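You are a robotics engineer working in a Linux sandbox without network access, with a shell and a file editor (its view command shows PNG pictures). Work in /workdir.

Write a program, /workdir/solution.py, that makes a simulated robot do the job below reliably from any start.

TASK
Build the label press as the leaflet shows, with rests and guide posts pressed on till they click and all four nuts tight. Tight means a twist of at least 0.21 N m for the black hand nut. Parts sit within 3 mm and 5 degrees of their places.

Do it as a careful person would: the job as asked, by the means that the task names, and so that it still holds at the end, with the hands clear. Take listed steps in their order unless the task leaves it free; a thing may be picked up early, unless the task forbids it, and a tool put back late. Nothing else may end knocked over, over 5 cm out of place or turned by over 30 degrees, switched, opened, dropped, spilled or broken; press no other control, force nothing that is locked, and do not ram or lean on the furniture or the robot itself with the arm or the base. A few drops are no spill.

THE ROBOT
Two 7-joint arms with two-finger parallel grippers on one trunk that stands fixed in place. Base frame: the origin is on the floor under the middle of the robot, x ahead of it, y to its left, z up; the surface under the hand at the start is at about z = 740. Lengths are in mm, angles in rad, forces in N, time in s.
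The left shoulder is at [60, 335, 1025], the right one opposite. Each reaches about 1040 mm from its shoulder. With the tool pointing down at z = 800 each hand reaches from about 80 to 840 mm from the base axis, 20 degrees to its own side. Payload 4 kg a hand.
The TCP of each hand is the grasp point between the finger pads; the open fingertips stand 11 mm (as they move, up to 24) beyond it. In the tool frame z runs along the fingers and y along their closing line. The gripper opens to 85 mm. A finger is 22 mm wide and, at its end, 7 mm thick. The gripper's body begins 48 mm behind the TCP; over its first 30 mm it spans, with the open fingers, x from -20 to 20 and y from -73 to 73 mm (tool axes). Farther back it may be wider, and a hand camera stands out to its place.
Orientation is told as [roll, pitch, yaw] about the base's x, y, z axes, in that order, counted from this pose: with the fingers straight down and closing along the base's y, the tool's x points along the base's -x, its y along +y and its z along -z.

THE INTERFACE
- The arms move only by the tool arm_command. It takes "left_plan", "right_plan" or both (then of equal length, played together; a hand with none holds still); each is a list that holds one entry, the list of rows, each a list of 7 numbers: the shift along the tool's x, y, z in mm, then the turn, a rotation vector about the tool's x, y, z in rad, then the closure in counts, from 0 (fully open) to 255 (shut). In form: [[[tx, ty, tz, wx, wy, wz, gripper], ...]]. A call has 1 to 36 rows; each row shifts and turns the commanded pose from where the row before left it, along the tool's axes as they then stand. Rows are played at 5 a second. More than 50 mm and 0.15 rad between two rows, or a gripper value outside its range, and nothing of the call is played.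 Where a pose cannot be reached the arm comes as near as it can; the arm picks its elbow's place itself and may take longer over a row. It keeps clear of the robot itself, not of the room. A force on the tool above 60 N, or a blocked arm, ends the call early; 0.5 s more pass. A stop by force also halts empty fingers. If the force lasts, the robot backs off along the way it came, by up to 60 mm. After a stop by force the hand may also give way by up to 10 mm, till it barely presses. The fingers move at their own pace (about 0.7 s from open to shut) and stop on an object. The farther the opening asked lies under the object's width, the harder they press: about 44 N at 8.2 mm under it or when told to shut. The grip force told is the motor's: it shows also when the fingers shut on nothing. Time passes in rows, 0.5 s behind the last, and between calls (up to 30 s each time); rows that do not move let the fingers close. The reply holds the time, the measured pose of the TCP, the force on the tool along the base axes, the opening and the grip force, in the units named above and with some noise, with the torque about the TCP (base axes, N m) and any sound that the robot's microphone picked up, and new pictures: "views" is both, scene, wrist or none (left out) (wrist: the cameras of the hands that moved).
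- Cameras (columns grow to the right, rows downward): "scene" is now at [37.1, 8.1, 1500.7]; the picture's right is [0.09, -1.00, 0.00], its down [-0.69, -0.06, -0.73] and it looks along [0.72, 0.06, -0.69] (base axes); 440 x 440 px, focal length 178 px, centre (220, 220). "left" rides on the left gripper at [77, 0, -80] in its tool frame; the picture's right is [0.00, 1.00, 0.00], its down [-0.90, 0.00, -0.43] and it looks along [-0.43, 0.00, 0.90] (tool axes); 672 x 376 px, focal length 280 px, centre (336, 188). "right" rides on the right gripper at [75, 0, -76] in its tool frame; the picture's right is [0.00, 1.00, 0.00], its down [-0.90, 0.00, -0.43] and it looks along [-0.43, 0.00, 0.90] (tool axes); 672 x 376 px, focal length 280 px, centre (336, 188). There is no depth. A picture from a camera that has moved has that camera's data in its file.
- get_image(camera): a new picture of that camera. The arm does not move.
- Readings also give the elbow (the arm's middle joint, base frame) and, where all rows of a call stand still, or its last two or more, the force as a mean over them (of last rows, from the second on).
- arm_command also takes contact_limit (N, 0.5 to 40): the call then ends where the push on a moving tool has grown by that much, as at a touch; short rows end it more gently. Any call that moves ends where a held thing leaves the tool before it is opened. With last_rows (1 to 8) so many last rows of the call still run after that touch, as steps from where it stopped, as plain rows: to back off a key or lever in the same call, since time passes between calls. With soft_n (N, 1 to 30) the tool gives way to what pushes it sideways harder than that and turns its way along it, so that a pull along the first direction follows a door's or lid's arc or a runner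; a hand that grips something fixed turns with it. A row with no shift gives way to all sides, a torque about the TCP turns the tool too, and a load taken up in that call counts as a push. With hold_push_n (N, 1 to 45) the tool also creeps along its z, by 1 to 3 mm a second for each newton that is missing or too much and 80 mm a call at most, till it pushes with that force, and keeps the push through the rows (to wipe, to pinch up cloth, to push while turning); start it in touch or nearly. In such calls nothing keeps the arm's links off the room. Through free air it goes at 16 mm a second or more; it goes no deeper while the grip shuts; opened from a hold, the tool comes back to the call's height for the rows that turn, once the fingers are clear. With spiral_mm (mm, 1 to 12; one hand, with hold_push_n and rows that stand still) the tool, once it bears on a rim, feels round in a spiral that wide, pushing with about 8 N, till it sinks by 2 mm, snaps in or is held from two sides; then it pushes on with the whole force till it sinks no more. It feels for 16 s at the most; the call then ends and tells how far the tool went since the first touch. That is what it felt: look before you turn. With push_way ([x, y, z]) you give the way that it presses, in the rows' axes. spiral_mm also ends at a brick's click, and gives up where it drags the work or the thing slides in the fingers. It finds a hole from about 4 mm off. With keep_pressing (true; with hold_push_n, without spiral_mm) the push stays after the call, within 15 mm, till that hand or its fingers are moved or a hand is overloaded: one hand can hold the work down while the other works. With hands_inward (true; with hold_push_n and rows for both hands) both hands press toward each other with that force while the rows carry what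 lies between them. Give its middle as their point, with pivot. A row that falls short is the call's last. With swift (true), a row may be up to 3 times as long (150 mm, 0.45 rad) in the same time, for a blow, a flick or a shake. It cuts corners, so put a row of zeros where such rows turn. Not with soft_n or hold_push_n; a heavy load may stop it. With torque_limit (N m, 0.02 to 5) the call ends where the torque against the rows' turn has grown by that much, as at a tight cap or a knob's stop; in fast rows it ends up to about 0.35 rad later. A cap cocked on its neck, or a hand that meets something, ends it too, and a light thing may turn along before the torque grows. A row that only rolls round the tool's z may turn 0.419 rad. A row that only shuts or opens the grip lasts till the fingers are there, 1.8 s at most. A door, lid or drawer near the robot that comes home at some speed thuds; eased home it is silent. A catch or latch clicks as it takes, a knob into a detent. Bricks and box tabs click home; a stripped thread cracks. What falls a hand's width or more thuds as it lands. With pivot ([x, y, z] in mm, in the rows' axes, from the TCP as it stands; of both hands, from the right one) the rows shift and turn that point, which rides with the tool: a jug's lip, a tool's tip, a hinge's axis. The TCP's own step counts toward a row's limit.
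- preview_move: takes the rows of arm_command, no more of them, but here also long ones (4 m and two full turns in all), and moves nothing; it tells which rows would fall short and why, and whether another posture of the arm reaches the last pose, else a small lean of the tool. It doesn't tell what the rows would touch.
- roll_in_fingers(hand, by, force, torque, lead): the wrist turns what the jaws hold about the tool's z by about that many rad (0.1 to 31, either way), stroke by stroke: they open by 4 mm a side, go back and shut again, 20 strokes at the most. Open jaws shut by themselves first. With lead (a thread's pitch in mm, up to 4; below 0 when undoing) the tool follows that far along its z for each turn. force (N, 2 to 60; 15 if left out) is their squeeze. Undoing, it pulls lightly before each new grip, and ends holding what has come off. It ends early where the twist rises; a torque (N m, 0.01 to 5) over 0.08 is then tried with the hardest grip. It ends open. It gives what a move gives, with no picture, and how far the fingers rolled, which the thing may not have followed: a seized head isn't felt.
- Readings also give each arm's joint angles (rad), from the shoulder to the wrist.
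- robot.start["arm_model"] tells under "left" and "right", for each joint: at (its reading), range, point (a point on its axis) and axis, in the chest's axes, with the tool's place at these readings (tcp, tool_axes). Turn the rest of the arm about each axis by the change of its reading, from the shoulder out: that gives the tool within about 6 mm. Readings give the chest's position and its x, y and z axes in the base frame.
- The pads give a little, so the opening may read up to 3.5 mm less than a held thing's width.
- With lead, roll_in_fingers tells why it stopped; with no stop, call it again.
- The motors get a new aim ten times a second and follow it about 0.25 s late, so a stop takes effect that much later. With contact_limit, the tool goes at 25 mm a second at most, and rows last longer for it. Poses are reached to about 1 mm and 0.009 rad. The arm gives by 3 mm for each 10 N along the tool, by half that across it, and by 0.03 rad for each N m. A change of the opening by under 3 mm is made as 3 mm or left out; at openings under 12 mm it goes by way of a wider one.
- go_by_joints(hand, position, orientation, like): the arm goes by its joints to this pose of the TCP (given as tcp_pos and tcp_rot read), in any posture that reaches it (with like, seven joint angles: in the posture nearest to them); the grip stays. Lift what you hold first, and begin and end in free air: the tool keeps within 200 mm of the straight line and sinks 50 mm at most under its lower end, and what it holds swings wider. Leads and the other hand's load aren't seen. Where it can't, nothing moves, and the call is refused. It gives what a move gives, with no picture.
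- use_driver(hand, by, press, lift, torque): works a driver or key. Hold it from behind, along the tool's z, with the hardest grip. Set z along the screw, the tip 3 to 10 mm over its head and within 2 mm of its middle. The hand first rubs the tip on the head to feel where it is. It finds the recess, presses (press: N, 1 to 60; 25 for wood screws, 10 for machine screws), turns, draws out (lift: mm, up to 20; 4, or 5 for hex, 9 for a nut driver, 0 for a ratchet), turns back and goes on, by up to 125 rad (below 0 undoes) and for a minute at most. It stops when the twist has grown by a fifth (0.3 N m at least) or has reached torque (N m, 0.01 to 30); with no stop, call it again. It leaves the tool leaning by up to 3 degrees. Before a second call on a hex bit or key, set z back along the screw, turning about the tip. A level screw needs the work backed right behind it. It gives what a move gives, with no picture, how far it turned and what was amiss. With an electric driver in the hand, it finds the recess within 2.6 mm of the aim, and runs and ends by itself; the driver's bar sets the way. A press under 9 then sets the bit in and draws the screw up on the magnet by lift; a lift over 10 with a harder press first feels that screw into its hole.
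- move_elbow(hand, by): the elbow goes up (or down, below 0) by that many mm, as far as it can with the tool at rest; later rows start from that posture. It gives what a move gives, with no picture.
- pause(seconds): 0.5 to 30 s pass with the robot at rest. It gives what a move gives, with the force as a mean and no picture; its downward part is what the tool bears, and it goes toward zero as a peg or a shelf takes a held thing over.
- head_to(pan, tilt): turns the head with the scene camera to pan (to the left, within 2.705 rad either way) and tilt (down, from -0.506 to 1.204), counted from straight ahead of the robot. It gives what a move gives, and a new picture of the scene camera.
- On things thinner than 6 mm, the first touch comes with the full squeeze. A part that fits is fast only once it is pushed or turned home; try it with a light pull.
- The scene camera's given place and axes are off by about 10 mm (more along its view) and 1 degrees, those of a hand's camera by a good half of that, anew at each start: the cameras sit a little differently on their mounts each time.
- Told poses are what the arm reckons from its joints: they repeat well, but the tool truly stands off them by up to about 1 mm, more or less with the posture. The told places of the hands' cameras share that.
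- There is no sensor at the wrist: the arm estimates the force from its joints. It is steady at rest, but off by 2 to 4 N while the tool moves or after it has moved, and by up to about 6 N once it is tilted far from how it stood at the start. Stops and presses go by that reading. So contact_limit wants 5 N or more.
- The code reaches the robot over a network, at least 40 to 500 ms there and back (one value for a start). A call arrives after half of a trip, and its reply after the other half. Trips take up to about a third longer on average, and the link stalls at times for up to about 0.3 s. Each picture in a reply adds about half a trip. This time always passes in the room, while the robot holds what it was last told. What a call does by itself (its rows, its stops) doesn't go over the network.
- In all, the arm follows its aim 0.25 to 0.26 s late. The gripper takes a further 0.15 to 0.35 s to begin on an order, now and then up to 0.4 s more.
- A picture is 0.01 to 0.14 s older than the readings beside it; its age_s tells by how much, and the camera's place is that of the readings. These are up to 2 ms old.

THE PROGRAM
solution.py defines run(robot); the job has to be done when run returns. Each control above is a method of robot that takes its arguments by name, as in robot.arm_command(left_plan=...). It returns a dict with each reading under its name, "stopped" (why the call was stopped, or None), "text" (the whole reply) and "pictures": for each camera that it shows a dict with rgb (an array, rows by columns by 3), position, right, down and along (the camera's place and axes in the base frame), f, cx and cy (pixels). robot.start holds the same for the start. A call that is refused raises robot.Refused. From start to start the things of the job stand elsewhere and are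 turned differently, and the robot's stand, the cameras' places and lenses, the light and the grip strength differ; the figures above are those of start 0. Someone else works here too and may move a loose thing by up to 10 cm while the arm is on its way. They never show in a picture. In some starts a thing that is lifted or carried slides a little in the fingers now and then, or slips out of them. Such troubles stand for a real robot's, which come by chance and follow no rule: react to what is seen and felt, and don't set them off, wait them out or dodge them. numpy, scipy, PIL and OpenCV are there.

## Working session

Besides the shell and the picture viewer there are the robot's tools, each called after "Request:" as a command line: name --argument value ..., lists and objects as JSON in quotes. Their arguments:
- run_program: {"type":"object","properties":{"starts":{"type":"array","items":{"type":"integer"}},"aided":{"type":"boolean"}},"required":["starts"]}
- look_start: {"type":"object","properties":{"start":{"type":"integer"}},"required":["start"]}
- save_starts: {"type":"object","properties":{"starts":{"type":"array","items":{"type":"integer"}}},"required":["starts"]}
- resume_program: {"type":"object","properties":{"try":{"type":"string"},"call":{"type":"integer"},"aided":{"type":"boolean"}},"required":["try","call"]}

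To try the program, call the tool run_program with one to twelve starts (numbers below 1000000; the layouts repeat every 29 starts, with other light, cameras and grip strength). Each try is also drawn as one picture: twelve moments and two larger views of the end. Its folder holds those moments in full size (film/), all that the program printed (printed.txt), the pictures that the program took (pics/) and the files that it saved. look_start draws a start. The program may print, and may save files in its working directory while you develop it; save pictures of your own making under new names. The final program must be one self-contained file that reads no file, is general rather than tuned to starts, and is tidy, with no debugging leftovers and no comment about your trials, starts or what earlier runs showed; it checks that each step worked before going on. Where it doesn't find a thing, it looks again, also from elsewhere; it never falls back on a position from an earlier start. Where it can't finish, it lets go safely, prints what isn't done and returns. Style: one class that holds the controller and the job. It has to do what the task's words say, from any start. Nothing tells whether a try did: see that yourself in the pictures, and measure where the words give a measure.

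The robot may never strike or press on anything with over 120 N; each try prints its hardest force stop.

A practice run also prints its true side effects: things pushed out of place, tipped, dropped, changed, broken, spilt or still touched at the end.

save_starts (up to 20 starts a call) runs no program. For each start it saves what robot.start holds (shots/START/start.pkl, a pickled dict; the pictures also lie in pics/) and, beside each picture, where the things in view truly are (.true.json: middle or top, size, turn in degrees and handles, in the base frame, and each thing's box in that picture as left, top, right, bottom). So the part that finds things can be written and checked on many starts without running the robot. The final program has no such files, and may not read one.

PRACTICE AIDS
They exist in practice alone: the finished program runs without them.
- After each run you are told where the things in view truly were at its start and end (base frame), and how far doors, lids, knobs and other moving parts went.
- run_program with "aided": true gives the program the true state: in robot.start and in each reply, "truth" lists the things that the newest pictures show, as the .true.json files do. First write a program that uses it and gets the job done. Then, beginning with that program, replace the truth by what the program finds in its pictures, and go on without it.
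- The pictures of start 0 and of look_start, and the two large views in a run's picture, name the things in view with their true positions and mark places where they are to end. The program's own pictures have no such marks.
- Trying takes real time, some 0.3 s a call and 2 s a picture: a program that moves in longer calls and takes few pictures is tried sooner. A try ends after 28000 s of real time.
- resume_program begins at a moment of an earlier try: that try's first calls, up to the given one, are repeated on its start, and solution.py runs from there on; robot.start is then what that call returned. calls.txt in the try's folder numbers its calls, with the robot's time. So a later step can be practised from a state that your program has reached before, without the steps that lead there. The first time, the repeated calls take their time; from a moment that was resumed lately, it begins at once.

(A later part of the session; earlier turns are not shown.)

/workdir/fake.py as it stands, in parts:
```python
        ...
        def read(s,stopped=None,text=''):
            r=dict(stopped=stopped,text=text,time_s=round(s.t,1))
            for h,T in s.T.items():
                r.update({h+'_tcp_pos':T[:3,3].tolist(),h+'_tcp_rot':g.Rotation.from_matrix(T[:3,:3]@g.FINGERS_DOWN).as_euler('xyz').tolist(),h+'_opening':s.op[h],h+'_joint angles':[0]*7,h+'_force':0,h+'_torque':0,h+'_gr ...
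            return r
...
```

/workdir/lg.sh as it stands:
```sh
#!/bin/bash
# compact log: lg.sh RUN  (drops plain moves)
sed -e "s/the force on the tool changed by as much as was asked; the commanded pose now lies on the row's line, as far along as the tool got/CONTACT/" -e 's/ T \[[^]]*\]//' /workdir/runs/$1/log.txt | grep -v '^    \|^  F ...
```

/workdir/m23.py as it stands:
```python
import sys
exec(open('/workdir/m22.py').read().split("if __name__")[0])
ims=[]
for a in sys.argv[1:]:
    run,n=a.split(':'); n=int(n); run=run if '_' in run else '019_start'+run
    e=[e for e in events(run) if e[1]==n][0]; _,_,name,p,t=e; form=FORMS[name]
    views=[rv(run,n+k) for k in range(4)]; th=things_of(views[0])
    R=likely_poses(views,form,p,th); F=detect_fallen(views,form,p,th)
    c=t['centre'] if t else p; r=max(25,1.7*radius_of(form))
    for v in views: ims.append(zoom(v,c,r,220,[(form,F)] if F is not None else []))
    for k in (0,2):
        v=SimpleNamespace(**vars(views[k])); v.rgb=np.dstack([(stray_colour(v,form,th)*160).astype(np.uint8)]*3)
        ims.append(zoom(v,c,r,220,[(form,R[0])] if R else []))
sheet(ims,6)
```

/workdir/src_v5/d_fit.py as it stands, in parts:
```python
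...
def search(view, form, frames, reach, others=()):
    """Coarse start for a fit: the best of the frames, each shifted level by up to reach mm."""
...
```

```bash
cd /workdir && python3 m23.py 030_start130:43 030_start130:30 030_start128:95; grep -n "def zoom" -A14 dev.py; grep -n "def rv" -A10 dev.py
```

```text
81:def zoom(v,point,r,size=400,items=()):
82-    c=project(v,np.array(point,float)); k=size/2/r
83-    M=np.array([[k,0,size/2-k*c[0]],[0,k,size/2-k*c[1]]])
84-    im=cv2.warpAffine(np.ascontiguousarray(v.rgb[...,::-1]),M,(size,size),flags=cv2.INTER_CUBIC)
85-    for form,F in items:
86-        e,px,n=visible_edges(v,form,F)
87-        for p in px: cv2.circle(im,tuple(((p*k+M[:,2])*16).astype(int)),14,(255,255,0),-1,cv2.LINE_AA,4)
88-    cv2.putText(im,str(v.n),(5,15),0,0.5,(0,255,255),1)
89-    return im
90-def held_of(run,n):
91-    name,F=pickle.load(open(f'/workdir/runs/{run}/held_{n}.pkl','rb')); return FORMS[name],F
92-def sub(f,a,b):
93-    p=f'/workdir/src/{f}.py'; s=open(p).read(); assert s.count(a)==1,(f,a,s.count(a)); open(p,'w').write(s.replace(a,b))
63:def rv(run,n):
64-    d,pngs=views_of(run)
65-    D=pickle.load(open(f'{d}/view_{n}.pkl','rb'))
66-    rgb=D['rgb'] if 'rgb' in D else np.ascontiguousarray(cv2.imread(pngs[n-1])[...,::-1])
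67-    D['rgb']=rgb
68-    D.update(image=cv2.GaussianBlur(rgb.astype(np.float32),(0,0),0.6),tensor=None,masks=None)
69-    return SimpleNamespace(**D)
70-def raw(v,sc=1,label=None):
71-    im=cv2.resize(np.ascontiguousarray(v.rgb[...,::-1]),None,fx=sc,fy=sc,interpolation=cv2.INTER_CUBIC if sc>1 else cv2.INTER_AREA)
72-    cv2.putText(im,str(label if label is not None else v.n),(5,15),0,0.5,(0,255,255),1)
73-    return im
```

View /workdir/v/a.png

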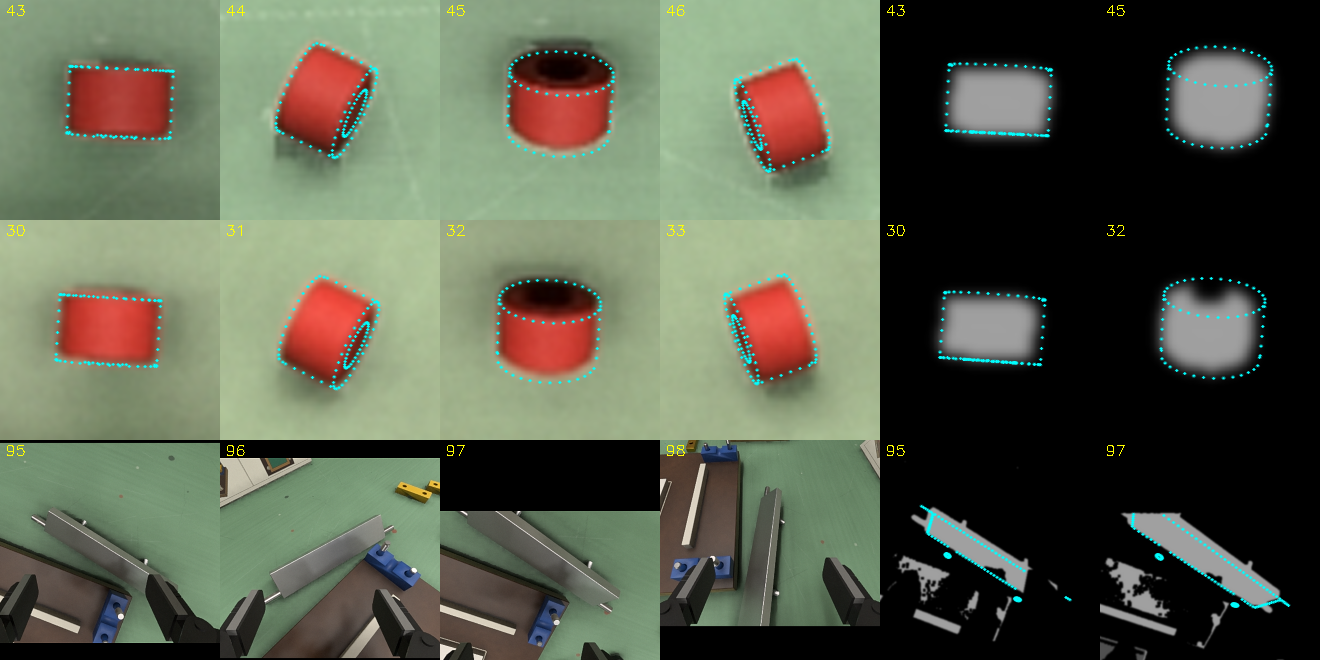

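```bash
cd /workdir && ./lg.sh 030_start132 | head -50 | cut -c1-210; echo; ./lg.sh 030_start132 | grep "slid\|^slide"
```

```text
=== step 0 look over the table after call 0 t 0.00
  #1 5.7 l go_by_joints [489.9 529.9 979.9] hd 0 err [-22.  348.3  -4.8] [  38.7    0.1 -175.6] F [0.5, 1.6, -1.2] op 85.3/0.1 J [-0.7  0.2 -0.2  1.9 -0.3  0.6  0.8] 
  #2 11.1 r go_by_joints [ 489.7 -530.1  980.3] hd 0 err [  75.  -330.9  -97.6] [-39.1   0.3 175.6] F [-2.5, -1.6, -0.9] op 85.3/0.1 J [-0.7  0.2 -0.2  1.9 -0.3  0.6  0.8] 
  #3 15.2 l 17 [737.3   7.3 952.6] hd -15 err [-0.8 -0.7  1.5] [-0.1 -0.4  0.1] F [0.5, 2.2, -0.6] op 85.3/0.0 J [ 0.5  0.8 -0.   1.   0.1  0.9 -0.3] 
  #4 view 1 left
  #5 20.2 l 14 [713.6  27.4 863. ] hd -70 err [-0.4 -0.5  1.5] [0.1 0.  0. ] F [0.0, 0.6, 1.1] op 85.3/0.1 J [ 0.1  1.  -0.5  1.   0.1  0.9  0.9] 
  #6 view 2 left
  #7 26.2 l 22 [688.5 -28.6 864.2] hd 20 err [-0.8 -0.1  1.2] [ 0.  -0.  -0.2] F [-1.6, 4.5, -1.6] op 85.3/0.1 J [ 1.2  1.1  1.   1.2 -0.2  0.6 -1.1] 
  #8 view 3 left
  #9 31.2 l 18 [706.   40.9 862.1] hd -30 err [-0.3 -0.5  1.5] [-0.2 -0.1  0.2] F [-0.1, 1.5, 1.2] op 85.3/0.1 J [ 0.5  1.   0.2  0.8 -0.2  1.2  0.2] 
  #10 view 4 left
  #11 35.3 l 13 [713.4  51.4 852.6] hd -20 err [-0.6 -0.4  1.4] [0.1 0.1 0.1] F [-1.6, 1.2, 0.2] op 85.3/0.1 J [ 0.5  0.8  0.2  1.4 -0.2  0.4  0.1] 
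  #12 view 5 left
TROUBLE step 0 RuntimeError('the left camera could not be calibrated')
RuntimeError: the left camera could not be calibrated

clear_hands
  #13 37.1 l 1 [713.5  51.4 852.8] hd -20 err [0.1 0.  0.2] [0. 0. 0.] F [-1.6, 1.1, 0.1] op 85.3/0.1 J [ 0.5  0.8  0.2  1.4 -0.2  0.4  0.1] 
  #14 38.7 l 5 [712.8  51.  902.9] hd -20 err [-0.6 -0.4  0.3] [0. 0. 0.] F [-1.5, 1.5, -3.8] op 85.3/0.0 J [ 0.5  0.8  0.2  1.4 -0.2  0.5  0.1] 
  #15 42.6 l 16 [490.8 531.7 978.3] hd -0 err [ 0.8  1.7 -1.7] [-0.3 -0.7 -0.4] F [-0.4, -0.5, -0.9] op 85.3/0.1 J [-0.5  0.2  0.1  1.9 -0.5  0.7  1. ] 
  #16 44.2 l go_by_joints [489.8 529.7 980.4] hd -0 err [-0.2 -0.3  0.4] [-0.2 -0.1 -0. ] F [0.6, 1.6, -2.0] op 85.3/0.0 J [-0.7  0.2 -0.2  1.9 -0.3  0.6  0.8] 
  #17 45.1 r go_by_joints [ 489.7 -530.1  979.9] hd 0 err [-0.1  0.  -0.1] [0. 0. 0.] F [-2.4, -1.5, -0.2] op 85.3/0.0 J [-0.7  0.2 -0.2  1.9 -0.3  0.6  0.8] 
  #18 49.1 l 17 [737.9   8.2 948.2] hd -15 err [-0.2  0.2 -2.9] [ 0.4  0.2 -0.2] F [-0.8, 1.6, 0.0] op 85.3/0.1 J [ 0.5  0.9 -0.   0.9  0.1  0.9 -0.3] 
  #19 view 6 left
  #20 54.1 l 14 [738.9  45.9 859.4] hd -70 err [-0.1  0.3 -2.1] [ 0.4 -0.1  0.2] F [0.0, 2.1, -0.2] op 85.3/0.0 J [ 0.1  1.1 -0.5  0.9  0.1  1.   0.9] 
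  #21 view 7 left
  #22 60.1 l 22 [718.  -12.7 860.2] hd 20 err [ 0.   0.6 -2.8] [ 0.  -0.1  0. ] F [-0.2, 2.8, -1.4] op 85.3/0.1 J [ 1.1  1.1  0.9  1.2 -0.2  0.6 -1. ] 
  #23 view 8 left
  #24 65.2 l 18 [726.6  20.6 854.6] hd -30 err [ 0.1  0.5 -2.7] [ 0.3 -0.1  0. ] F [1.4, 0.3, 1.9] op 85.3/0.1 J [ 0.5  1.1  0.2  0.6 -0.2  1.3  0.1] 
  #25 view 9 left
  #26 69.4 l 13 [745.7  25.7 844.8] hd -20 err [ 0.1  0.6 -3.2] [ 0.1  0.1 -0. ] F [-1.7, 1.9, 0.3] op 85.3/0.0 J [ 0.5  0.9  0.2  1.2 -0.2  0.5  0.1] 
  #27 view 10 left
  #28 73.4 l 11 [568.5  70.9 923.1] hd -20 err [-0.4  0.1 -2.5] [-0.1 -0.2 -0.2] F [-0.5, 0.9, -2.0] op 85.3/0.0 J [ 0.7  0.5  0.3  1.8 -0.1  0.5 -0. ] 
  #29 view 11 left
  take_in platen:None->[631.0, 245.0] strip:None->[542.0, 31.0] nut:None->[655.0, -214.0] post:None->[578.0, 80.0] post:None->[556.0, -116.0]
  #30 79.1 l 10 [587.  359.7 924.3] hd 0 err [-0.1  0.2 -1.3] [0.3 0.  0. ] F [-1.2, 0.9, -2.1] op 85.3/0.0 J [ 0.1  0.4  0.2  1.9 -0.3  0.4  0.3] 
  #31 view 12 left
  take_in rest:None->[657.0, 391.0]
  #32 83.0 l 8 [777.4 329.1 924.1] hd 0 err [ 0.3 -0.4 -1.5] [0.3 0.  0. ] F [-1.0, 2.4, -1.3] op 85.3/0.0 J [ 0.1  0.8  0.3  1.2 -0.3  0.8  0.2] 
  #33 view 13 left
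  take_in screen:None->[767.0, 270.0]
  #34 88.2 l 12 [489.5 529.4 979.8] hd 0 err [-0.5 -0.6 -0.2] [0.3 0.  0. ] F [0.5, 0.5, -2.3] op 85.3/0.1 J [-0.5  0.2  0.1  1.9 -0.5  0.7  0.9] 
  #35 92.2 r 17 [739.   -8.4 953.3] hd 15 err [1.7 0.  1.6] [ 0.  -0.1 -0.4] F [-1.7, 0.0, -0.9] op 85.3/0.1 J [ 0.5  0.8 -0.   0.9  0.1  0.9 -0.3] 
  #36 view 14 right
  #37 97.2 r 14 [744.6 -24.1 862.5] hd 70 err [ 2.3 -0.3  0.9] [ 0.2 -0.4 -0.2] F [-2.9, -0.4, 0.2] op 85.3/0.0 J [ 0.1  1.1 -0.5  0.8  0.1  1.   0.9] 
  #38 view 15 right
  #39 103.1 r 22 [719.6  37.2 864.2] hd -20 err [ 1.9 -0.8  1.3] [-0.  -0.3 -0.2] F [-3.2, -0.2, -1.4] op 85.3/0.0 J [ 1.1  1.2  0.9  1.1 -0.1  0.7 -1.1] 
  #40 view 16 right
  #41 108.0 r 18 [719.4  -1.2 858.8] hd 30 err [ 2.2 -0.2  1.4] [ 0.1 -0.2 -0.4] F [-0.5, -1.4, 0.0] op 85.3/0.2 J [ 0.5  1.1  0.2  0.6 -0.2  1.3  0.1] 
  #42 view 17 right

slide <784.3 11.2 765.5 | 0.0 0.0 13.5> -> <609.9 0.0 765.5 | 0.0 0.0 0.0>
slid <606.8 -1.9 765.5 | 0.0 0.0 -0.0>
=== step 17 slide the press back after call 658 t 2369.10
slide <606.7 -2.4 765.5 | 0.0 0.0 -0.1> -> <785.6 13.5 765.5 | 0.0 0.0 13.7>
slid <783.3 11.0 765.5 | 0.0 0.0 14.6>
```

```bash
cd /workdir && ./lg.sh 030_start129 | awk '/=== step 5/{f=1} f{print; n++} /TROUBLE/&&f{exit}' | cut -c1-230 | tail -32; echo;  ./lg.sh 030_start128 | grep -B12 -m1 "TROUBLE step 2 RuntimeError('the red rubber rest is not" | cut -c1-200
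```

```text
  #134 345.2 l 23 [ 686.5 -122.3  823.1] hd -42 err [-0.6  0.2 -0. ] [-0.2 -0.6  0.1] F [0.3, 0.4, 0.7] op 18.3/41.9 J [ 0.6  1.  -0.   1.  -0.   0.6  0.2] 
  #135 view 36 left
  held <689.8 -125.7 791.0 | 0.1 -0.6 -27.6> share 0.94 moved [-0.12  0.12 -0.48] [-0.01 -0.   -0.  ]
  board <755.4 -18.2 765.1 | 0.1 0.3 2.7> share 0.86 210.60
  #136 347.0 l 2 [ 687.7 -123.   816.5] hd -42 err [0.3 0.6 1.2] [ 0.1  0.5 -0. ] F [-0.3, 0.4, 0.3] op 18.3/42.0 J [ 0.6  1.  -0.1  1.  -0.   0.7  0.2] 
  #137 350.7 l 16 [ 687.5 -123.6  809.4] hd -42 err [ 0.1 -0.  15.1] [ 0.1  0.2 -0.1] F [0.5, 0.3, 0.6] op 18.3/42.1 J [ 0.6  1.1 -0.1  1.  -0.   0.7  0.2] stopped in row 14 (left hand): CONTACT
  touch 15 left 15.06
  #138 368.8 l 5 [ 681.8 -122.9  798.4] hd -42 err [ -5.7   0.7 -11. ] [-1.3 -2.5  0.9] F [3.9, 1.0, 7.7] op 18.3/42.0 J [ 0.6  1.  -0.   1.1 -0.   0.5  0.1] the left tool went since the first touch: [-5.6, 0.6, -0.3]
put_on left 1.06
  #139 370.5 l 1 [ 682.  -122.7  798.5] hd -41 err [0.2 0.2 0.1] [ 0.1 -0.1  0.2] F [-0.6, -0.6, -0.2] op 27.6/0.1 J [ 0.6  1.  -0.   1.1 -0.   0.5  0.1] 
  #140 372.4 l 5 [ 675.7 -124.9  834.6] hd -43 err [-6.1 -2.  -8.8] [ 0.5  0.9 -1.4] F [0.1, 0.1, -0.4] op 27.6/0.0 J [ 0.6  1.  -0.1  1.1 -0.   0.6  0.2] 
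  #141 374.0 l 1 [ 675.6 -124.9  834.2] hd -43 err [-6.2 -2.  -9.2] [ 0.5  0.9 -1.4] F [0.1, 0.1, -0.3] op 0.0/33.2 J [ 0.6  1.  -0.1  1.1 -0.   0.6  0.2] 
  #142 375.7 l 4 [ 681.2 -127.   824.1] hd -43 err [-6.6 -2.4 -9.1] [ 0.5  0.6 -1. ] F [-0.7, 0.0, 0.4] op 0.0/34.0 J [ 0.6  1.  -0.1  1.  -0.   0.7  0.2] 
  #143 379.8 l 16 [ 686.5 -128.4  822.2] hd -43 err [-1.3 -3.8 19. ] [-0.6 -0.2 -0.4] F [-11.3, 4.2, 21.4] op 0.0/31.5 J [ 0.6  1.  -0.1  1.  -0.   0.7  0.2] 
  touch 26 left 19.05
  #144 381.4 l 4 [ 689.4 -121.   831.7] hd -42 err [  1.6   3.6 -19.5] [0.5 0.4 0.1] F [-1.3, 0.3, 0.2] op 0.0/33.5 J [ 0.6  1.  -0.1  1.  -0.   0.7  0.2] 
  #145 382.5 l 1 [ 689.4 -121.   831.9] hd -42 err [0.  0.  0.2] [0. 0. 0.] F [-1.2, 0.3, 0.2] op 0.0/33.8 J [ 0.6  1.  -0.1  1.  -0.   0.7  0.2] 
  #146 384.2 l 4 [ 687.5 -124.5  832.9] hd -42 err [-0.3  0.1 -0.3] [-0.   0.3  0.1] F [-0.5, 0.6, 0.2] op 0.0/33.7 J [ 0.6  1.  -0.1  1.  -0.   0.7  0.2] 
  #147 389.2 l 21 [ 689.5 -126.1  822.2] hd -42 err [ 1.7 -1.5 19. ] [-0.2 -0.3  0. ] F [-9.5, 7.1, 22.7] op 0.0/32.0 J [ 0.6  1.  -0.1  1.  -0.   0.7  0.2] 
  touch 33 left 19.05
  #148 390.9 l 4 [ 687.  -124.5  831.2] hd -42 err [ -0.8   0.1 -20. ] [0.3 0.1 0.1] F [-0.5, -0.3, 0.1] op 0.0/33.3 J [ 0.6  1.  -0.1  1.  -0.   0.7  0.1] 
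  #149 392.0 l 1 [ 687.1 -124.5  831.5] hd -42 err [0.1 0.  0.3] [0. 0. 0.] F [-0.5, -0.3, 0.1] op 0.0/33.9 J [ 0.6  1.  -0.1  1.  -0.   0.7  0.1] 
  #150 393.7 l 4 [ 687.8 -124.2  833.7] hd -42 err [-0.   0.4  0.5] [0.3 0.1 0.1] F [-0.5, -0.1, 0.4] op 0.0/33.7 J [ 0.6  1.  -0.1  1.  -0.   0.7  0.2] 
  #151 399.0 l 22 [ 689.4 -125.2  822.3] hd -43 err [ 1.6 -0.6 19.1] [-0.5 -0.5 -0.4] F [-8.1, 5.6, 21.2] op 0.0/31.7 J [ 0.6  1.  -0.1  1.  -0.   0.7  0.2] 
  touch 40 left 19.15
  #152 400.7 l 4 [ 686.8 -124.2  832.2] hd -42 err [ -1.    0.4 -19. ] [-0.   0.7  0.1] F [-0.9, 0.2, -0.3] op 0.0/33.6 J [ 0.6  1.  -0.1  1.  -0.   0.7  0.2] 
  #153 402.3 l 1 [ 687.3 -123.7  832.7] hd -42 err [0.5 0.5 0.5] [ 0.3 -0.1  0.1] F [-0.8, 0.3, -0.6] op 26.7/0.1 J [ 0.6  1.  -0.1  1.  -0.   0.7  0.2] 
  #154 404.0 l 4 [ 687.2 -123.7  872.4] hd -42 err [0.4 0.5 0.1] [ 0.3 -0.1  0.1] F [-0.3, -0.1, -0.6] op 26.7/0.1 J [ 0.6  1.  -0.1  0.9 -0.   0.8  0.1] 
  #155 405.9 l 1 [ 687.1 -123.7  872.2] hd -42 err [ 0.3  0.5 -0.1] [ 0.3 -0.   0.1] F [-0.4, -0.1, -0.5] op 85.2/0.0 J [ 0.6  1.  -0.1  0.9 -0.   0.8  0.1] 
  #156 view 37 left
  board <752.8 -19.1 764.6 | -0.0 0.1 1.7> share 0.94 384.20
TROUBLE step 5 RuntimeError('the white guide post does not sit in its place')

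found <680.6 105.7 765.5 | 0.0 0.0 -88.8>
pick red rubber rest <680.6 105.7 765.5 | 0.0 0.0 -88.8> right cost 0.97 w 18 34 hd 31 lean 25
  #96 242.7 r 22 [677.3 102.  867.7] hd 31 err [ 0.7 -1.3 -2.1] [-0.2  0.1 -0.2] F [0.2, -1.5, 0.2] op 84.7/0.0 J [ 0.6  0.9 -0.   1.1  0.1  0.7 -0.1] 
  #97 view 34 right
  #98 244.9 r 4 [674.  103.5 835.5] hd 31 err [ 0.  -0.1  0.7] [-0.2  0.2  0.2] F [1.3, -0.6, 2.1] op 33.9/0.1 J [ 0.6  1.  -0.   1.1  0.1  0.7 -0.2] 
  #99 248.0 r 12 [673.7 104.6 794.2] hd 31 err [-0.3  1.  -0.6] [ 0.2 -0.2 -0.2] F [-0.4, -1.2, 2.3] op 33.9/0.1 J [ 0.6  1.  -0.   1.1  0.1  0.6 -0.2] 
  touch 10 left -0.56
  #100 249.4 r 1 [673.7 104.6 794.3] hd 31 err [-0.3  1.  -0.5] [ 0.2 -0.2 -0.2] F [0.2, -1.1, 2.0] op 15.0/42.2 J [ 0.6  1.  -0.   1.1  0.1  0.6 -0.2] 
picked True
  #101 252.4 r 12 [688.9  63.  811.2] hd 30 err [-0.4  0.4 -1.6] [ 0.2 -0.2 -0.1] F [-0.1, -1.9, 2.6] op 15.0/42.5 J [ 0.5  1.  -0.1  1.2  0.1  0.5 -0.1] 
  #102 view 35 right
  held <694.8 64.8 782.2 | 0.2 0.2 -89.8> share 0.43 moved [ 1.62 -0.44 -0.25] [0. 0. 0.]
TROUBLE step 2 RuntimeError('the red rubber rest is not in the fingers as it should be')
```

```bash
cd /workdir && grep "^  #138 \|^  #137 \|^  #143 " runs/030_start129/log.txt | cut -c150-700; ./lg.sh 030_start129 | awk '/TROUBLE step 5/{f=1} f{print; n++} /=== step 6/{exit}' | grep -v " view " | sed -e 's/ J \[[^]]*\]//' | cut -c1-210 | tail -62; grep -h "went since" runs/0[23]*/log.txt | sed -e 's/.*J \[[^]]*\]//' | cut -c1-200 | head -30
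```

```text
.1 -0.1  1.  -0.   0.7  0.2] stopped in row 14 (left hand): the force on the tool changed by as much as was asked; the commanded pose now lies on the row's line, as far along as the tool got
 1.  -0.   1.1 -0.   0.5  0.1] the left tool went since the first touch: [-5.6, 0.6, -0.3]
 1.  -0.1  1.  -0.   0.7  0.2] 
  #167 435.7 r 19 [629.6 -55.5 847. ] hd -46 err [ 0.4 -0.1 -1. ] [ 0.1  0.  -0.1] F [-0.2, -1.8, 0.6] op 85.2/0.1 
  #169 441.4 r 21 [ 707.4 -113.1  869.4] hd 19 err [-0.  -0.6 -0.5] [-0.1 -0.3 -0.1] F [-0.3, 0.5, 0.7] op 85.2/0.0 
  #171 446.9 r 21 [ 681.2 -206.   847. ] hd 84 err [ 0.4 -0.3 -1. ] [-0.1 -0.1 -0.1] F [0.8, 2.4, -2.1] op 85.2/0.1 
  #173 452.2 r 19 [ 489.8 -529.8  979.5] hd -0 err [-0.2  0.2 -0.5] [ 0.1 -0.1 -0.3] F [0.3, 0.2, -0.6] op 85.2/0.1 
  #174 453.3 r go_by_joints [ 489.9 -529.7  979.3] hd -0 err [-0.1  0.3 -0.7] [ 0.   0.  -0.2] F [0.3, 0.2, -0.6] op 85.2/0.0 
closely white guide post [ 690.  -118.5  750. ] views 40 -> <686.3 -125.7 765.5 | 0.0 0.0 90.5> cpu 6.13
found <686.3 -125.7 765.5 | 0.0 0.0 90.5>
pick white guide post <686.3 -125.7 765.5 | 0.0 0.0 90.5> right cost 0.89 w 19 35 hd 15 lean 25
  #175 463.7 r 14 [ 679.9 -125.8  872.5] hd 16 err [-2.   1.1  0.8] [ 0.2 -0.1  0.1] F [1.5, 0.6, -0.7] op 85.2/0.0 
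  #177 466.1 r 4 [ 682.5 -127.3  836.8] hd 15 err [ 0.8 -0.6  0.1] [-0.1  0.  -0. ] F [0.0, 2.5, -1.6] op 34.4/0.1 
  #178 469.4 r 12 [ 681.6 -126.5  796.6] hd 15 err [-0.1  0.2 -0.1] [-0.1  0.  -0. ] F [0.4, 1.0, -1.8] op 34.4/0.1 
  touch 10 left -0.12
  #179 471.0 r 1 [ 681.7 -126.6  797. ] hd 15 err [-0.   0.1  0.3] [-0.1  0.  -0. ] F [0.8, 1.9, -1.1] op 18.9/41.6 
picked True
INJECT white guide post row 7 of 13
  #180 473.9 r 10 [ 681.  -128.1  833.1] hd 17 err [-1.   0.5 -0.6] [-0.   0.1  0.2] F [0.7, 2.2, -0.4] op 28.8/0.1 
TROUBLE step 5 RuntimeError('the white guide post slipped out of the fingers')
RuntimeError: the white guide post slipped out of the fingers

clear_hands
  #181 475.4 r 1 [ 681.4 -128.2  833.7] hd 17 err [ 0.4 -0.1  0.6] [ 0.  -0.1 -0. ] F [0.9, 1.9, -0.4] op 38.8/0.2 
  #182 477.2 r 5 [ 681.2 -128.5  883.5] hd 17 err [ 0.2 -0.4  0.4] [ 0.  -0.1 -0. ] F [1.0, 2.1, 0.3] op 38.8/0.0 
  #183 480.9 r 14 [ 490.  -530.5  980.5] hd 0 err [ 0.  -0.5  0.5] [ 0.  -0.2  0. ] F [0.4, 0.3, -1.1] op 38.8/0.1 
  #184 485.2 l 17 [725.2  -7.9 950.6] hd -20 err [ 2.7  1.2 -0.8] [0.1 0.1 0.2] F [0.1, -0.7, -0.6] op 85.2/0.0 
  board <753.1 -19.6 764.9 | -0.0 0.1 1.7> share 0.80 612.00
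find white guide post [ 685.33 -126.87  801.58] fallen True
  #186 490.1 l 17 [490.1 530.1 979.6] hd 0 err [ 0.1  0.1 -0.4] [-0.   0.   0.2] F [0.4, -0.2, 0.8] op 85.2/0.0 
  #187 493.8 r 14 [ 654.8 -139.4  988.4] hd 23 err [0.2 0.5 0.4] [-0.2 -0.3 -0.1] F [0.9, 1.0, -0.5] op 85.2/0.0 
  #189 497.4 r 9 [ 649.2 -131.3  866.5] hd 19 err [ 0.3 -0.2  0. ] [-0.1 -0.1  0. ] F [0.7, 2.6, -1.2] op 85.2/0.1 
  #191 502.6 r 19 [620.1 -57.6 848.3] hd -46 err [ 0.1 -0.6  0.3] [-0.1 -0.1  0.2] F [0.8, -0.9, 0.5] op 85.2/0.1 
  #193 508.2 r 21 [ 698.2 -114.6  870.5] hd 19 err [-0.2 -0.6  0.6] [ 0.  -0.1  0. ] F [1.4, 0.8, 0.5] op 85.2/0.1 
  #195 513.8 r 21 [ 672.6 -207.1  848. ] hd 84 err [ 0.6  0.1 -0. ] [ 0.  -0.   0.3] F [1.2, 3.3, -2.0] op 85.2/0.0 
  #197 519.1 r 19 [ 490.6 -530.5  980.2] hd 0 err [ 0.6 -0.5  0.2] [-0.1 -0.2  0.2] F [1.2, 1.4, 0.5] op 85.2/0.1 
  #198 520.2 r go_by_joints [ 489.7 -530.4  979.7] hd 0 err [-0.3 -0.4 -0.3] [-0.1 -0.2  0.2] F [0.4, 1.8, -0.7] op 85.2/0.1 
closely white guide post [ 681. -120.  750.] views 47 -> <686.4 -125.8 765.5 | 0.0 0.0 150.6> cpu 5.91
found <686.4 -125.8 765.5 | 0.0 0.0 150.6>
pick white guide post <686.4 -125.8 765.5 | 0.0 0.0 150.6> right cost 0.89 w 19 35 hd 16 lean 25
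  #199 530.3 r 14 [ 682.8 -126.8  871.5] hd 16 err [ 0.8  0.3 -0.2] [0.1 0.2 0. ] F [0.7, 1.5, 0.3] op 85.2/0.1 
  #201 532.7 r 4 [ 681.8 -127.2  836.9] hd 15 err [-0.  -0.3  0.2] [ 0.1  0.  -0.1] F [-0.4, 2.2, -0.6] op 34.7/0.0 
  #202 536.0 r 12 [ 682.1 -127.   798.1] hd 15 err [ 0.3 -0.1  1.4] [ 0.1  0.  -0.1] F [0.5, 2.1, -0.6] op 34.7/0.0 
  touch 10 left 1.37
  #203 537.6 r 1 [ 682.1 -127.   797. ] hd 15 err [ 0.3 -0.1  0.3] [ 0.1 -0.1 -0.1] F [0.2, 1.8, 0.1] op 18.3/41.6 
picked True
  #204 541.1 r 13 [ 682.9 -128.9  823.8] hd 16 err [ 0.8 -0.4  0.8] [-0.1  0.1 -0. ] F [1.2, 2.9, -0.5] op 18.3/41.4 
  held <686.6 -127.5 792.8 | 0.2 -0.0 151.6> share 0.97 moved [-0.37  0.12  0.51] [-0. -0. -0.]
  board <753.2 -18.5 764.7 | -0.1 -0.2 1.5> share 0.90 399.80
  #206 543.2 r 3 [ 681.6 -126.6  813.2] hd 16 err [-0.7  0.6 -0.2] [-0.1 -0.  -0. ] F [2.0, 0.9, 1.0] op 18.3/42.1 
  #207 547.0 r 15 [ 682.4 -127.   796.8] hd 17 err [0.1 0.2 4.4] [0.2 0.1 0.2] F [-4.0, 3.4, 7.9] op 18.3/41.5 
  touch 15 left 4.36
put_on left 1.36
  #208 548.9 r 1 [ 682.2 -127.2  796.9] hd 17 err [-0.1 -0.   4.5] [0.1 0.  0. ] F [1.4, 1.6, 0.0] op 27.6/0.0 
  #209 550.8 r 5 [ 683.1 -128.1  837.1] hd 17 err [ 0.8 -0.9 -0.3] [0.1 0.  0. ] F [0.6, 2.0, -0.2] op 27.6/0.1 
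  #210 552.5 r 1 [ 683.  -128.1  836.9] hd 17 err [ 0.7 -0.9 -0.5] [0.1 0.  0. ] F [0.6, 1.9, -0.1] op 0.0/33.5 
  #211 554.2 r 4 [ 683.2 -128.1  832.1] hd 17 err [ 0.4 -1.4 -0.3] [0.1 0.  0. ] F [0.4, 1.4, -1.1] op 0.0/34.1 
  #212 559.3 r 21 [ 684.2 -127.2  822.2] hd 16 err [ 1.4 -0.5 19.8] [ 0.1 -0.4 -0. ] F [-0.9, 1.0, 1.3] op 0.0/32.2 heard: snap stopped in row 21 (right hand): CONTACT
  touch 26 left 19.82
  #213 561.0 r 4 [ 683.1 -126.6  849.6] hd 16 err [ 0.3  0.1 -0.8] [ 0.1 -0.1 -0.1] F [0.3, 3.0, -0.5] op 0.0/34.0 
  #214 562.6 r 1 [ 683.1 -126.7  849.7] hd 16 err [ 0.3  0.  -0.7] [ 0.1 -0.1 -0.1] F [0.3, 2.9, -0.4] op 26.7/0.1 
  #215 564.3 r 4 [ 684.  -126.7  869.9] hd 16 err [ 1.2  0.  -0.5] [ 0.1 -0.1 -0.1] F [-1.1, 1.9, -1.8] op 26.7/0.1 
  #216 566.2 r 1 [ 683.8 -126.7  869.6] hd 16 err [ 1.   0.  -0.8] [ 0.   0.  -0.1] F [-1.0, 1.8, -1.9] op 85.2/0.1 
  board <753.4 -18.3 764.5 | -0.1 0.0 1.4> share 0.91 593.10
=== step 6 fit a blue bearing block after call 217 t 566.20
  #139 322.7 l 5 [715.8 101.2 796.6] hd -21 err [ -1.    0.5 -12. ] [-0.9 -1.3 -0.1] F [3.7, 0.4, 0.1] T [0.04, 0.45, -0.29] op 18.6/35.7 the left tool went since the first touch: [-1.0, 0.6, -1.2] he
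  #887 1806.2 r 5 [ 689.4 -110.1  793.7] hd 1 err [ -0.3  -2.8 -44.7] [-0.2  0.7 -0.1] F [0.1, 2.3, 0.0] T [-0.59, -0.01, -0.14] op 22.0/35.5 the right tool went since the first touch: [-0.6, -3.3, -4
  #5315 12003.8 l 5 [697.6 -89.7 827.3] hd -12 err [ 1.8  3.2 -5.3] [-0.3 -0.7 -2.4] F [2.3, -0.6, 7.6] T [-0.25, 0.07, -0.3] op 21.9/33.4 left hand out of reach, approached as far as the arm can: row
  #5325 12029.4 l 5 [ 685.4 -118.7  811.1] hd -12 err [-2.3 -2.6 -7.7] [ 0.8 -1.5 -0.1] F [1.5, 0.2, 0.6] T [0.16, -0.02, -0.27] op 21.9/33.5 left hand out of reach, approached as far as the arm can: 
  #5335 12059.0 l 5 [ 679.1 -133.   796.2] hd -14 err [-0.7  2.7 -8.2] [-0.1 -0.2 -0.9] F [0.3, -0.3, 8.7] T [0.06, 0.52, -0.27] op 21.9/34.0 left hand out of reach, approached as far as the arm can: 
  #185 435.0 l 5 [565.5  96.9 797.6] hd -30 err [ -1.3  -0.1 -10.7] [-0.3 -1.1  0. ] F [1.1, 0.5, 0.9] T [-0.02, 0.04, -0.09] op 18.4/22.3 the left tool went since the first touch: [-1.6, 0.3, -11.0] 
 the left tool went since the first touch: [-1.0, 0.9, -11.1] stopped in row 5 (left hand): it sank and bears again, or is held from two sides; the commanded pose is now the measured one
 the left tool went since the first touch: [-1.2, 0.3, -10.8] stopped in row 5 (left hand): it sank and bears again, or is held from two sides; the commanded pose is now the measured one
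 the left tool went since the first touch: [-0.9, 0.7, -2.8] stopped in row 5 (left hand): it sank and bears again, or is held from two sides; the commanded pose is now the measured one
 the right tool went since the first touch: [-0.4, 0.1, -3.3] stopped in row 5 (right hand): it sank and bears again, or is held from two sides; the commanded pose is now the measured one
 the left tool went since the first touch: [-0.8, 0.5, -2.3] stopped in row 5 (left hand): it sank and bears again, or is held from two sides; the commanded pose is now the measured one
 the right tool went since the first touch: [0.0, -3.6, -44.9] stopped in row 5 (right hand): it sank and bears again, or is held from two sides; the commanded pose is now the measured one
 the left tool went since the first touch: [-1.3, -0.5, -6.1] stopped in row 5 (left hand): it sank and bears again, or is held from two sides; the commanded pose is now the measured one
 the right tool went since the first touch: [-4.1, -2.0, -0.1]
 the right tool went since the first touch: [-2.2, -1.9, 0.2] stopped in row 5 (right hand): it sank and bears again, or is held from two sides; the commanded pose is now the measured one
 the right tool went since the first touch: [-2.1, -1.9, 0.3] stopped in row 5 (right hand): it sank and bears again, or is held from two sides; the commanded pose is now the measured one
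 the right tool went since the first touch: [-2.1, -1.0, 0.3]
 the right tool went since the first touch: [-0.7, -2.4, 0.1]
 the right tool went since the first touch: [-2.5, -1.7, 0.3]
 the right tool went since the first touch: [-0.9, -0.6, -11.1] stopped in row 5 (right hand): it sank and bears again, or is held from two sides; the commanded pose is now the measured one
 the left tool went since the first touch: [-5.6, 0.6, -0.3]
 the left tool went since the first touch: [-1.7, 0.7, -2.7] stopped in row 5 (left hand): it sank and bears again, or is held from two sides; the commanded pose is now the measured one
 the left tool went since the first touch: [-0.1, 1.0, -0.4]
 the left tool went since the first touch: [-0.7, 1.0, -0.1] stopped in row 5 (left hand): it sank and bears again, or is held from two sides; the commanded pose is now the measured one
 the left tool went since the first touch: [-2.2, 2.3, -0.1] stopped in row 5 (left hand): it sank and bears again, or is held from two sides; the commanded pose is now the measured one
```

```bash
cd /workdir && python3 - <<'EOF'
import glob,re
for f in sorted(glob.glob('runs/0[123]*/log.txt')):
    L=open(f).read().split('\n'); step=''
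    for i,l in enumerate(L):
        if l.startswith('=== step'): step=' '.join(l.split()[2:8])
        if 'went since' in l and f.split('/')[1][:3]>='016':
            t=L[i-2]; m=re.search(r' (\d+) \[.*?\] hd.*F (\[.*?\]).*stopped in row (\d+)',t)
            z=re.search(r'\[\s*\S+\s+\S+\s+(\S+?)\s*\] hd',t)[1]; z2=re.search(r'\[\s*\S+\s+\S+\s+(\S+?)\s*\] hd',l)[1]
            print(f.split('/')[1],step[:30],'rows',m and m[1],'stop',m and m[3],'F',m and m[2],L[i-1].strip(),'z',z,'->',z2,re.search(r'touch: (\[.*?\])',l)[1],'stopped' in l)
EOF
```

```text
016_start1 3 white platen after call 69 rows None stop None F None lowered: left 2.47 off [ 0.48 -0.38] z 796.1 -> 796.2 [-1.8, 0.1, 0.1] False
016_start1 4 red rubber rest after call rows None stop None F None lowered: left 4.48 off [-0.14 -1.06] z 799.1 -> 791.9 [-1.9, 0.9, -7.1] True
016_start1 5 red rubber rest after call rows None stop None F None lowered: left 0.98 off [ 0.08 -0.27] z 795.5 -> 792. [-7.6, 3.4, -3.3] True
016_start1 6 white guide post after call rows 14 stop 12 F [0.7, -1.1, -0.4] lowered: left 11.80 off [0.5  1.17] z 807.2 -> 790.4 [-2.2, -2.4, -15.8] True
016_start1 6 white guide post after call rows None stop None F None lowered: left 7.38 off [0.06 0.44] z 802.5 -> 790.5 [-1.4, -1.5, -12.1] True
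016_start1 7 white guide post after call rows None stop None F None lowered: left 1.82 off [-0.03 -0.24] z 796.7 -> 796.6 [-2.0, 0.1, 0.0] False
016_start1 7 white guide post after call rows None stop None F None lowered: left 1.05 off [-0.18 -0.11] z 796.3 -> 796.5 [0.6, 3.0, 0.0] False
016_start1 7 white guide post after call rows 14 stop 10 F [-0.8, 0.1, 0.0] lowered: left 12.21 off [0.05 0.26] z 807.5 -> 794.8 [-1.6, 0.8, -13.2] True
016_start1 9 blue bearing block after cal rows 35 stop 12 F [-0.1, -1.3, 0.0] lowered: left 45.48 off [1.17 0.52] z 840.8 -> 795.7 [-1.1, -3.3, -45.2] True
016_start11 4 red rubber rest after call rows None stop None F None lowered: left 1.97 off [ 0.46 -0.31] z 796.1 -> 792.3 [0.4, -0.3, -3.8] True
016_start11 5 red rubber rest after call rows None stop None F None lowered: left 1.17 off [ 0.43 -0.81] z 796.1 -> 792.1 [-5.9, 4.4, -4.0] True
016_start11 6 white guide post after call rows None stop None F None lowered: left 2.42 off [0.24 0.2 ] z 796.8 -> 796.6 [-3.2, -2.8, -0.1] False
016_start11 6 white guide post after call rows 14 stop 11 F [-1.3, -0.3, 1.9] lowered: left 12.46 off [ 0.53 -0.01] z 807.4 -> 795.5 [-1.7, -0.8, -12.6] True
016_start11 7 white guide post after call rows None stop None F None lowered: left 1.21 off [-0.34 -0.06] z 797.4 -> 796. [0.4, 1.7, -1.2] True
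016_start11 15 printing screen after call  rows 22 stop 17 F [-2.3, -0.2, -2.6] lowered: left 14.22 off [0.3  0.48] z 821.5 -> 806. [-0.6, 0.8, -14.0] True
016_start12 4 red rubber rest after call rows None stop None F None lowered: left 1.34 off [0.2  0.09] z 796.9 -> 792.9 [-2.1, 0.8, -3.8] True
016_start12 5 red rubber rest after call rows None stop None F None lowered: left 0.40 off [-0.17 -0.15] z 796.4 -> 794.3 [-2.9, 1.4, -1.7] True
016_start12 6 white guide post after call rows None stop None F None lowered: left 2.49 off [0.48 0.48] z 798.4 -> 795.6 [-4.9, -4.9, -2.8] True
016_start12 7 white guide post after call rows 14 stop 11 F [1.6, 2.6, -0.1] lowered: left 12.50 off [-0.13 -0.06] z 809.5 -> 795.6 [-6.4, 2.7, -2.9] True
016_start12 10 hinge bar after call 160 rows None stop None F None lowered: left 2.53 off [0.38 0.89] z 822.9 -> 819.5 [-8.0, -4.2, -3.2] False
016_start14 4 red rubber rest after call rows None stop None F None lowered: left 1.80 off [ 0.91 -0.23] z 796.1 -> 792.5 [-3.1, 0.4, -3.3] True
016_start14 5 red rubber rest after call rows None stop None F None lowered: left 0.99 off [ 0.3  -0.49] z 797.3 -> 792.7 [-2.0, 1.2, -4.7] True
016_start14 6 white guide post after call rows None stop None F None lowered: left 2.20 off [ 0.13 -0.24] z 798.2 -> 795.9 [-2.8, 5.4, -2.0] False
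016_start14 6 white guide post after call rows None stop None F None lowered: left 3.99 off [0.01 0.02] z 799.9 -> 791. [-0.9, 0.3, -9.0] True
016_start14 7 white guide post after call rows None stop None F None lowered: left 1.73 off [-0.18 -0.36] z 798.8 -> 792.7 [-1.6, 1.7, -5.9] True
016_start2 4 red rubber rest after call rows None stop None F None lowered: left 0.62 off [0.61 0.1 ] z 795.5 -> 792.9 [-0.8, 1.7, -2.7] True
016_start2 5 red rubber rest after call rows None stop None F None lowered: left 1.01 off [0.57 0.01] z 795.7 -> 792.7 [-3.4, 2.0, -2.9] True
016_start2 6 white guide post after call rows None stop None F None lowered: left 1.82 off [0.24 0.75] z 798.4 -> 791.7 [-2.5, -2.4, -6.6] True
016_start2 7 white guide post after call rows 14 stop 11 F [-2.8, -1.8, 2.6] lowered: left 12.65 off [ 1.18 -0.59] z 809.9 -> 796.2 [-2.3, 1.5, -14.0] True
016_start2 11 yellow bearing top after ca rows None stop None F None lowered: left 5.65 off [ 1.66 -0.26] z 820. -> 814. [-0.5, 1.3, -6.0] True
016_start3 3 white platen after call 71 rows None stop None F None lowered: left 2.01 off [0.17 0.08] z 795. -> 794.7 [-1.8, -2.1, -0.4] True
016_start3 4 red rubber rest after call rows None stop None F None lowered: left 1.40 off [ 0.32 -0.04] z 796.3 -> 792.4 [-0.4, 0.9, -4.0] True
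016_start3 5 red rubber rest after call rows None stop None F None lowered: left 1.46 off [ 0.9 -0.2] z 795.8 -> 792.2 [-2.1, 2.0, -3.5] True
016_start3 6 white guide post after call rows None stop None F None lowered: left 2.16 off [0.09 0.7 ] z 799.1 -> 792.4 [-1.3, -2.1, -6.4] True
016_start3 7 white guide post after call rows None stop None F None lowered: left 1.90 off [ 0.39 -0.01] z 797.7 -> 790.8 [-6.4, 1.1, -7.4] True
016_start4 4 red rubber rest after call rows None stop None F None lowered: left 1.69 off [-0.2  -0.05] z 794.6 -> 792.4 [-0.7, 1.5, -2.3] True
016_start4 5 red rubber rest after call rows None stop None F None lowered: left -1.21 off [-0.35 -0.38] z 795. -> 792. [-3.4, 1.5, -3.1] True
016_start4 6 white guide post after call rows 14 stop 12 F [-2.1, 0.7, -0.4] lowered: left 12.06 off [-0.01  0.11] z 809.1 -> 795.3 [-6.0, -5.2, -2.9] True
016_start4 7 white guide post after call rows 14 stop 12 F [-0.6, 0.8, -0.4] lowered: left 12.24 off [ 1.05 -1.03] z 808.5 -> 793.4 [-5.9, 4.1, -10.8] True
016_start5 4 red rubber rest after call rows None stop None F None lowered: left 1.17 off [ 0.23 -0.55] z 795.6 -> 794. [-3.4, 0.6, -1.9] True
016_start5 5 red rubber rest after call rows None stop None F None lowered: left -0.14 off [ 0.16 -0.66] z 795.7 -> 794.3 [-2.1, 1.4, -1.4] True
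016_start5 6 white guide post after call rows None stop None F None lowered: left 2.13 off [0.27 0.19] z 798. -> 795.4 [-4.0, -3.9, -2.8] True
016_start5 7 white guide post after call rows 14 stop 11 F [-0.5, -0.2, 2.7] lowered: left 12.24 off [-0.03 -0.09] z 809.5 -> 797.8 [-1.8, 1.3, -13.0] True
016_start5 9 blue bearing block after cal rows 35 stop 11 F [0.8, 1.4, 1.4] lowered: left 46.82 off [0.85 0.46] z 839.9 -> 795. [0.6, -3.8, -44.8] True
016_start5 18 black hand nut after call rows 9 stop 7 F [-1.9, -0.2, 2.7] lowered: left 5.29 off [-0.53 -0.25] z 842.1 -> 839.2 [-0.7, 0.4, -0.9] False
016_start7 4 red rubber rest after call rows None stop None F None lowered: left 0.74 off [ 0.53 -0.14] z 796.5 -> 796.3 [-0.5, 0.2, -0.1] False
016_start7 4 red rubber rest after call rows None stop None F None lowered: left 0.78 off [0.57 0.5 ] z 796.4 -> 795.8 [-0.9, 0.1, -0.5] False
016_start7 4 red rubber rest after call rows None stop None F None lowered: left -0.21 off [-0.15  0.15] z 793.9 -> 793.5 [-3.3, 2.1, -0.4] False
016_start7 4 red rubber rest after call rows None stop None F None lowered: left -0.64 off [0.45 0.12] z 793.8 -> 792.5 [2.6, 8.2, -0.7] False
016_start9 4 red rubber rest after call rows None stop None F None lowered: left 1.39 off [ 0.13 -0.09] z 795.3 -> 792.7 [-3.3, 0.2, -2.7] True
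016_start9 5 red rubber rest after call rows None stop None F None lowered: left 0.91 off [ 0.34 -0.36] z 797. -> 793. [-2.1, 1.8, -4.0] True
016_start9 6 white guide post after call rows None stop None F None lowered: left 2.62 off [0.73 0.64] z 798.7 -> 792.5 [-0.4, -0.2, -6.3] True
016_start9 7 white guide post after call rows None stop None F None lowered: left 2.28 off [ 0.23 -0.2 ] z 798.9 -> 796.4 [-10.6, -0.4, -2.6] False
016_start9 7 white guide post after call rows None stop None F None lowered: left 5.62 off [ 0.58 -1.81] z 801.5 -> 790.7 [-2.3, 7.0, -10.7] True
018_start1 7 fit a blue bearing block rows 36 stop 11 F [1.3, -1.2, 0.4] touch 15 left 49.28 z 840.9 -> 796. [0.7, -3.6, -45.0] True
018_start3 9 fit a yellow bearing top rows None stop None F None touch 15 left 9.00 z 820.2 -> 814.1 [0.1, 0.9, -5.9] True
018_start7 8 fit a hinge bar after rows None stop None F None touch 15 left 5.70 z 822.4 -> 819.5 [-8.3, -4.3, -2.9] False
019_start101 4 fit a white guide post rows 16 stop 14 F [2.6, 0.0, -1.2] touch 15 left 14.06 z 808.5 -> 797.6 [-3.4, 0.8, -7.0] True
019_start101 5 fit a white guide post rows 16 stop 13 F [0.6, 0.0, 0.0] touch 15 left 14.54 z 808.9 -> 798.1 [-5.1, 1.6, -0.2] False
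020_start111 4 fit a white guide post rows 16 stop 13 F [2.6, 1.6, -0.2] touch 15 left 14.17 z 808.6 -> 796.6 [-1.0, 0.6, -1.2] True
020_start111 7 fit a blue bearing block rows 36 stop 12 F [0.0, 2.3, -0.5] touch 15 left 48.91 z 838.4 -> 793.7 [-0.6, -3.3, -44.8] True
020_start114 7 fit a blue bearing block rows None stop None F None touch 15 left 38.68 z 832.6 -> 827.3 [0.9, 3.2, -0.1] False
020_start114 7 fit a blue bearing block rows 27 stop 23 F [1.7, -1.9, 3.0] touch 15 left 22.55 z 818.8 -> 811.1 [-2.5, -2.6, -7.4] True
020_start114 7 fit a blue bearing block rows None stop None F None touch 15 left 10.91 z 804.4 -> 796.2 [-1.0, 2.8, -0.3] False
020_start115 4 fit a white guide post rows 16 stop 12 F [0.5, 0.8, -1.7] touch 15 left 14.79 z 808.3 -> 797.6 [-1.6, 0.3, -11.0] True
021_start118 5 fit a white guide post rows 15 stop 13 F [-0.4, 0.0, 1.5] touch 15 left 14.78 z 807.4 -> 796.8 [-1.0, 0.9, -11.1] True
021_start120 4 fit a white guide post rows 15 stop 13 F [-1.5, -0.7, 0.9] touch 15 left 14.23 z 807.6 -> 797.3 [-1.2, 0.3, -10.8] True
021_start123 16 fit a black hand nut rows 9 stop 9 F [-2.7, 0.2, 1.7] touch 7 left 5.01 z 842.1 -> 838.9 [-0.9, 0.7, -2.8] True
021_start124 4 fit a white guide post rows 15 stop 13 F [-0.8, 0.6, 1.4] touch 15 left 15.02 z 809. -> 799.8 [-0.4, 0.1, -3.3] True
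021_start124 16 fit a black hand nut rows 8 stop 7 F [-3.1, -2.0, -0.3] touch 7 left 6.64 z 842.9 -> 840.2 [-0.8, 0.5, -2.3] True
021_start125 7 fit a blue bearing block rows 36 stop 12 F [-0.8, 0.5, 0.6] touch 15 left 49.35 z 840.4 -> 795.3 [0.0, -3.6, -44.9] True
021_start125 9 fit a yellow bearing top rows None stop None F None touch 15 left 8.92 z 821.6 -> 815.5 [-1.3, -0.5, -6.1] True
021_start125 10 fit a yellow bearing top rows None stop None F None touch 15 left 11.68 z 820.5 -> 820.4 [-4.1, -2.0, -0.1] False
021_start125 10 fit a yellow bearing top rows 23 stop 23 F [-0.6, -1.1, 1.7] touch 15 left 12.35 z 821.1 -> 821.4 [-2.2, -1.9, 0.2] True
021_start125 10 fit a yellow bearing top rows 23 stop 23 F [-0.5, -0.8, 0.6] touch 15 left 12.18 z 821.1 -> 821.2 [-2.1, -1.9, 0.3] True
021_start125 10 fit a yellow bearing top rows None stop None F None touch 15 left 11.66 z 818.4 -> 818.9 [-2.1, -1.0, 0.3] False
021_start125 10 fit a yellow bearing top rows None stop None F None touch 15 left 11.48 z 818.5 -> 818.6 [-0.7, -2.4, 0.1] False
021_start125 10 fit a yellow bearing top rows None stop None F None touch 15 left 11.46 z 818.4 -> 818.7 [-2.5, -1.7, 0.3] False
030_start126 4 fit a white guide post rows 16 stop 15 F [-4.2, 1.8, 0.4] touch 15 left 13.56 z 808.6 -> 798.1 [-0.9, -0.6, -11.1] True
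030_start129 5 fit a white guide post rows 16 stop 14 F [0.5, 0.3, 0.6] touch 15 left 15.06 z 809.4 -> 798.4 [-5.6, 0.6, -0.3] False
030_start129 16 fit a black hand nut rows 9 stop 8 F [-1.2, -0.3, 1.5] touch 7 left 5.20 z 843.2 -> 840.4 [-1.7, 0.7, -2.7] True
030_start131 16 fit a black hand nut rows 9 stop 9 F [-1.6, 2.7, -0.3] touch 7 left 5.16 z 842. -> 840.2 [-0.1, 1.0, -0.4] False
030_start132 16 fit a black hand nut rows 9 stop 8 F [2.2, 1.3, 1.7] touch 7 left 5.01 z 842. -> 839.4 [-0.7, 1.0, -0.1] True
030_start133 5 fit a white guide post rows 15 stop 12 F [-1.2, 0.5, -0.7] touch 15 left 15.76 z 809.3 -> 798.5 [-2.2, 2.3, -0.1] True
```

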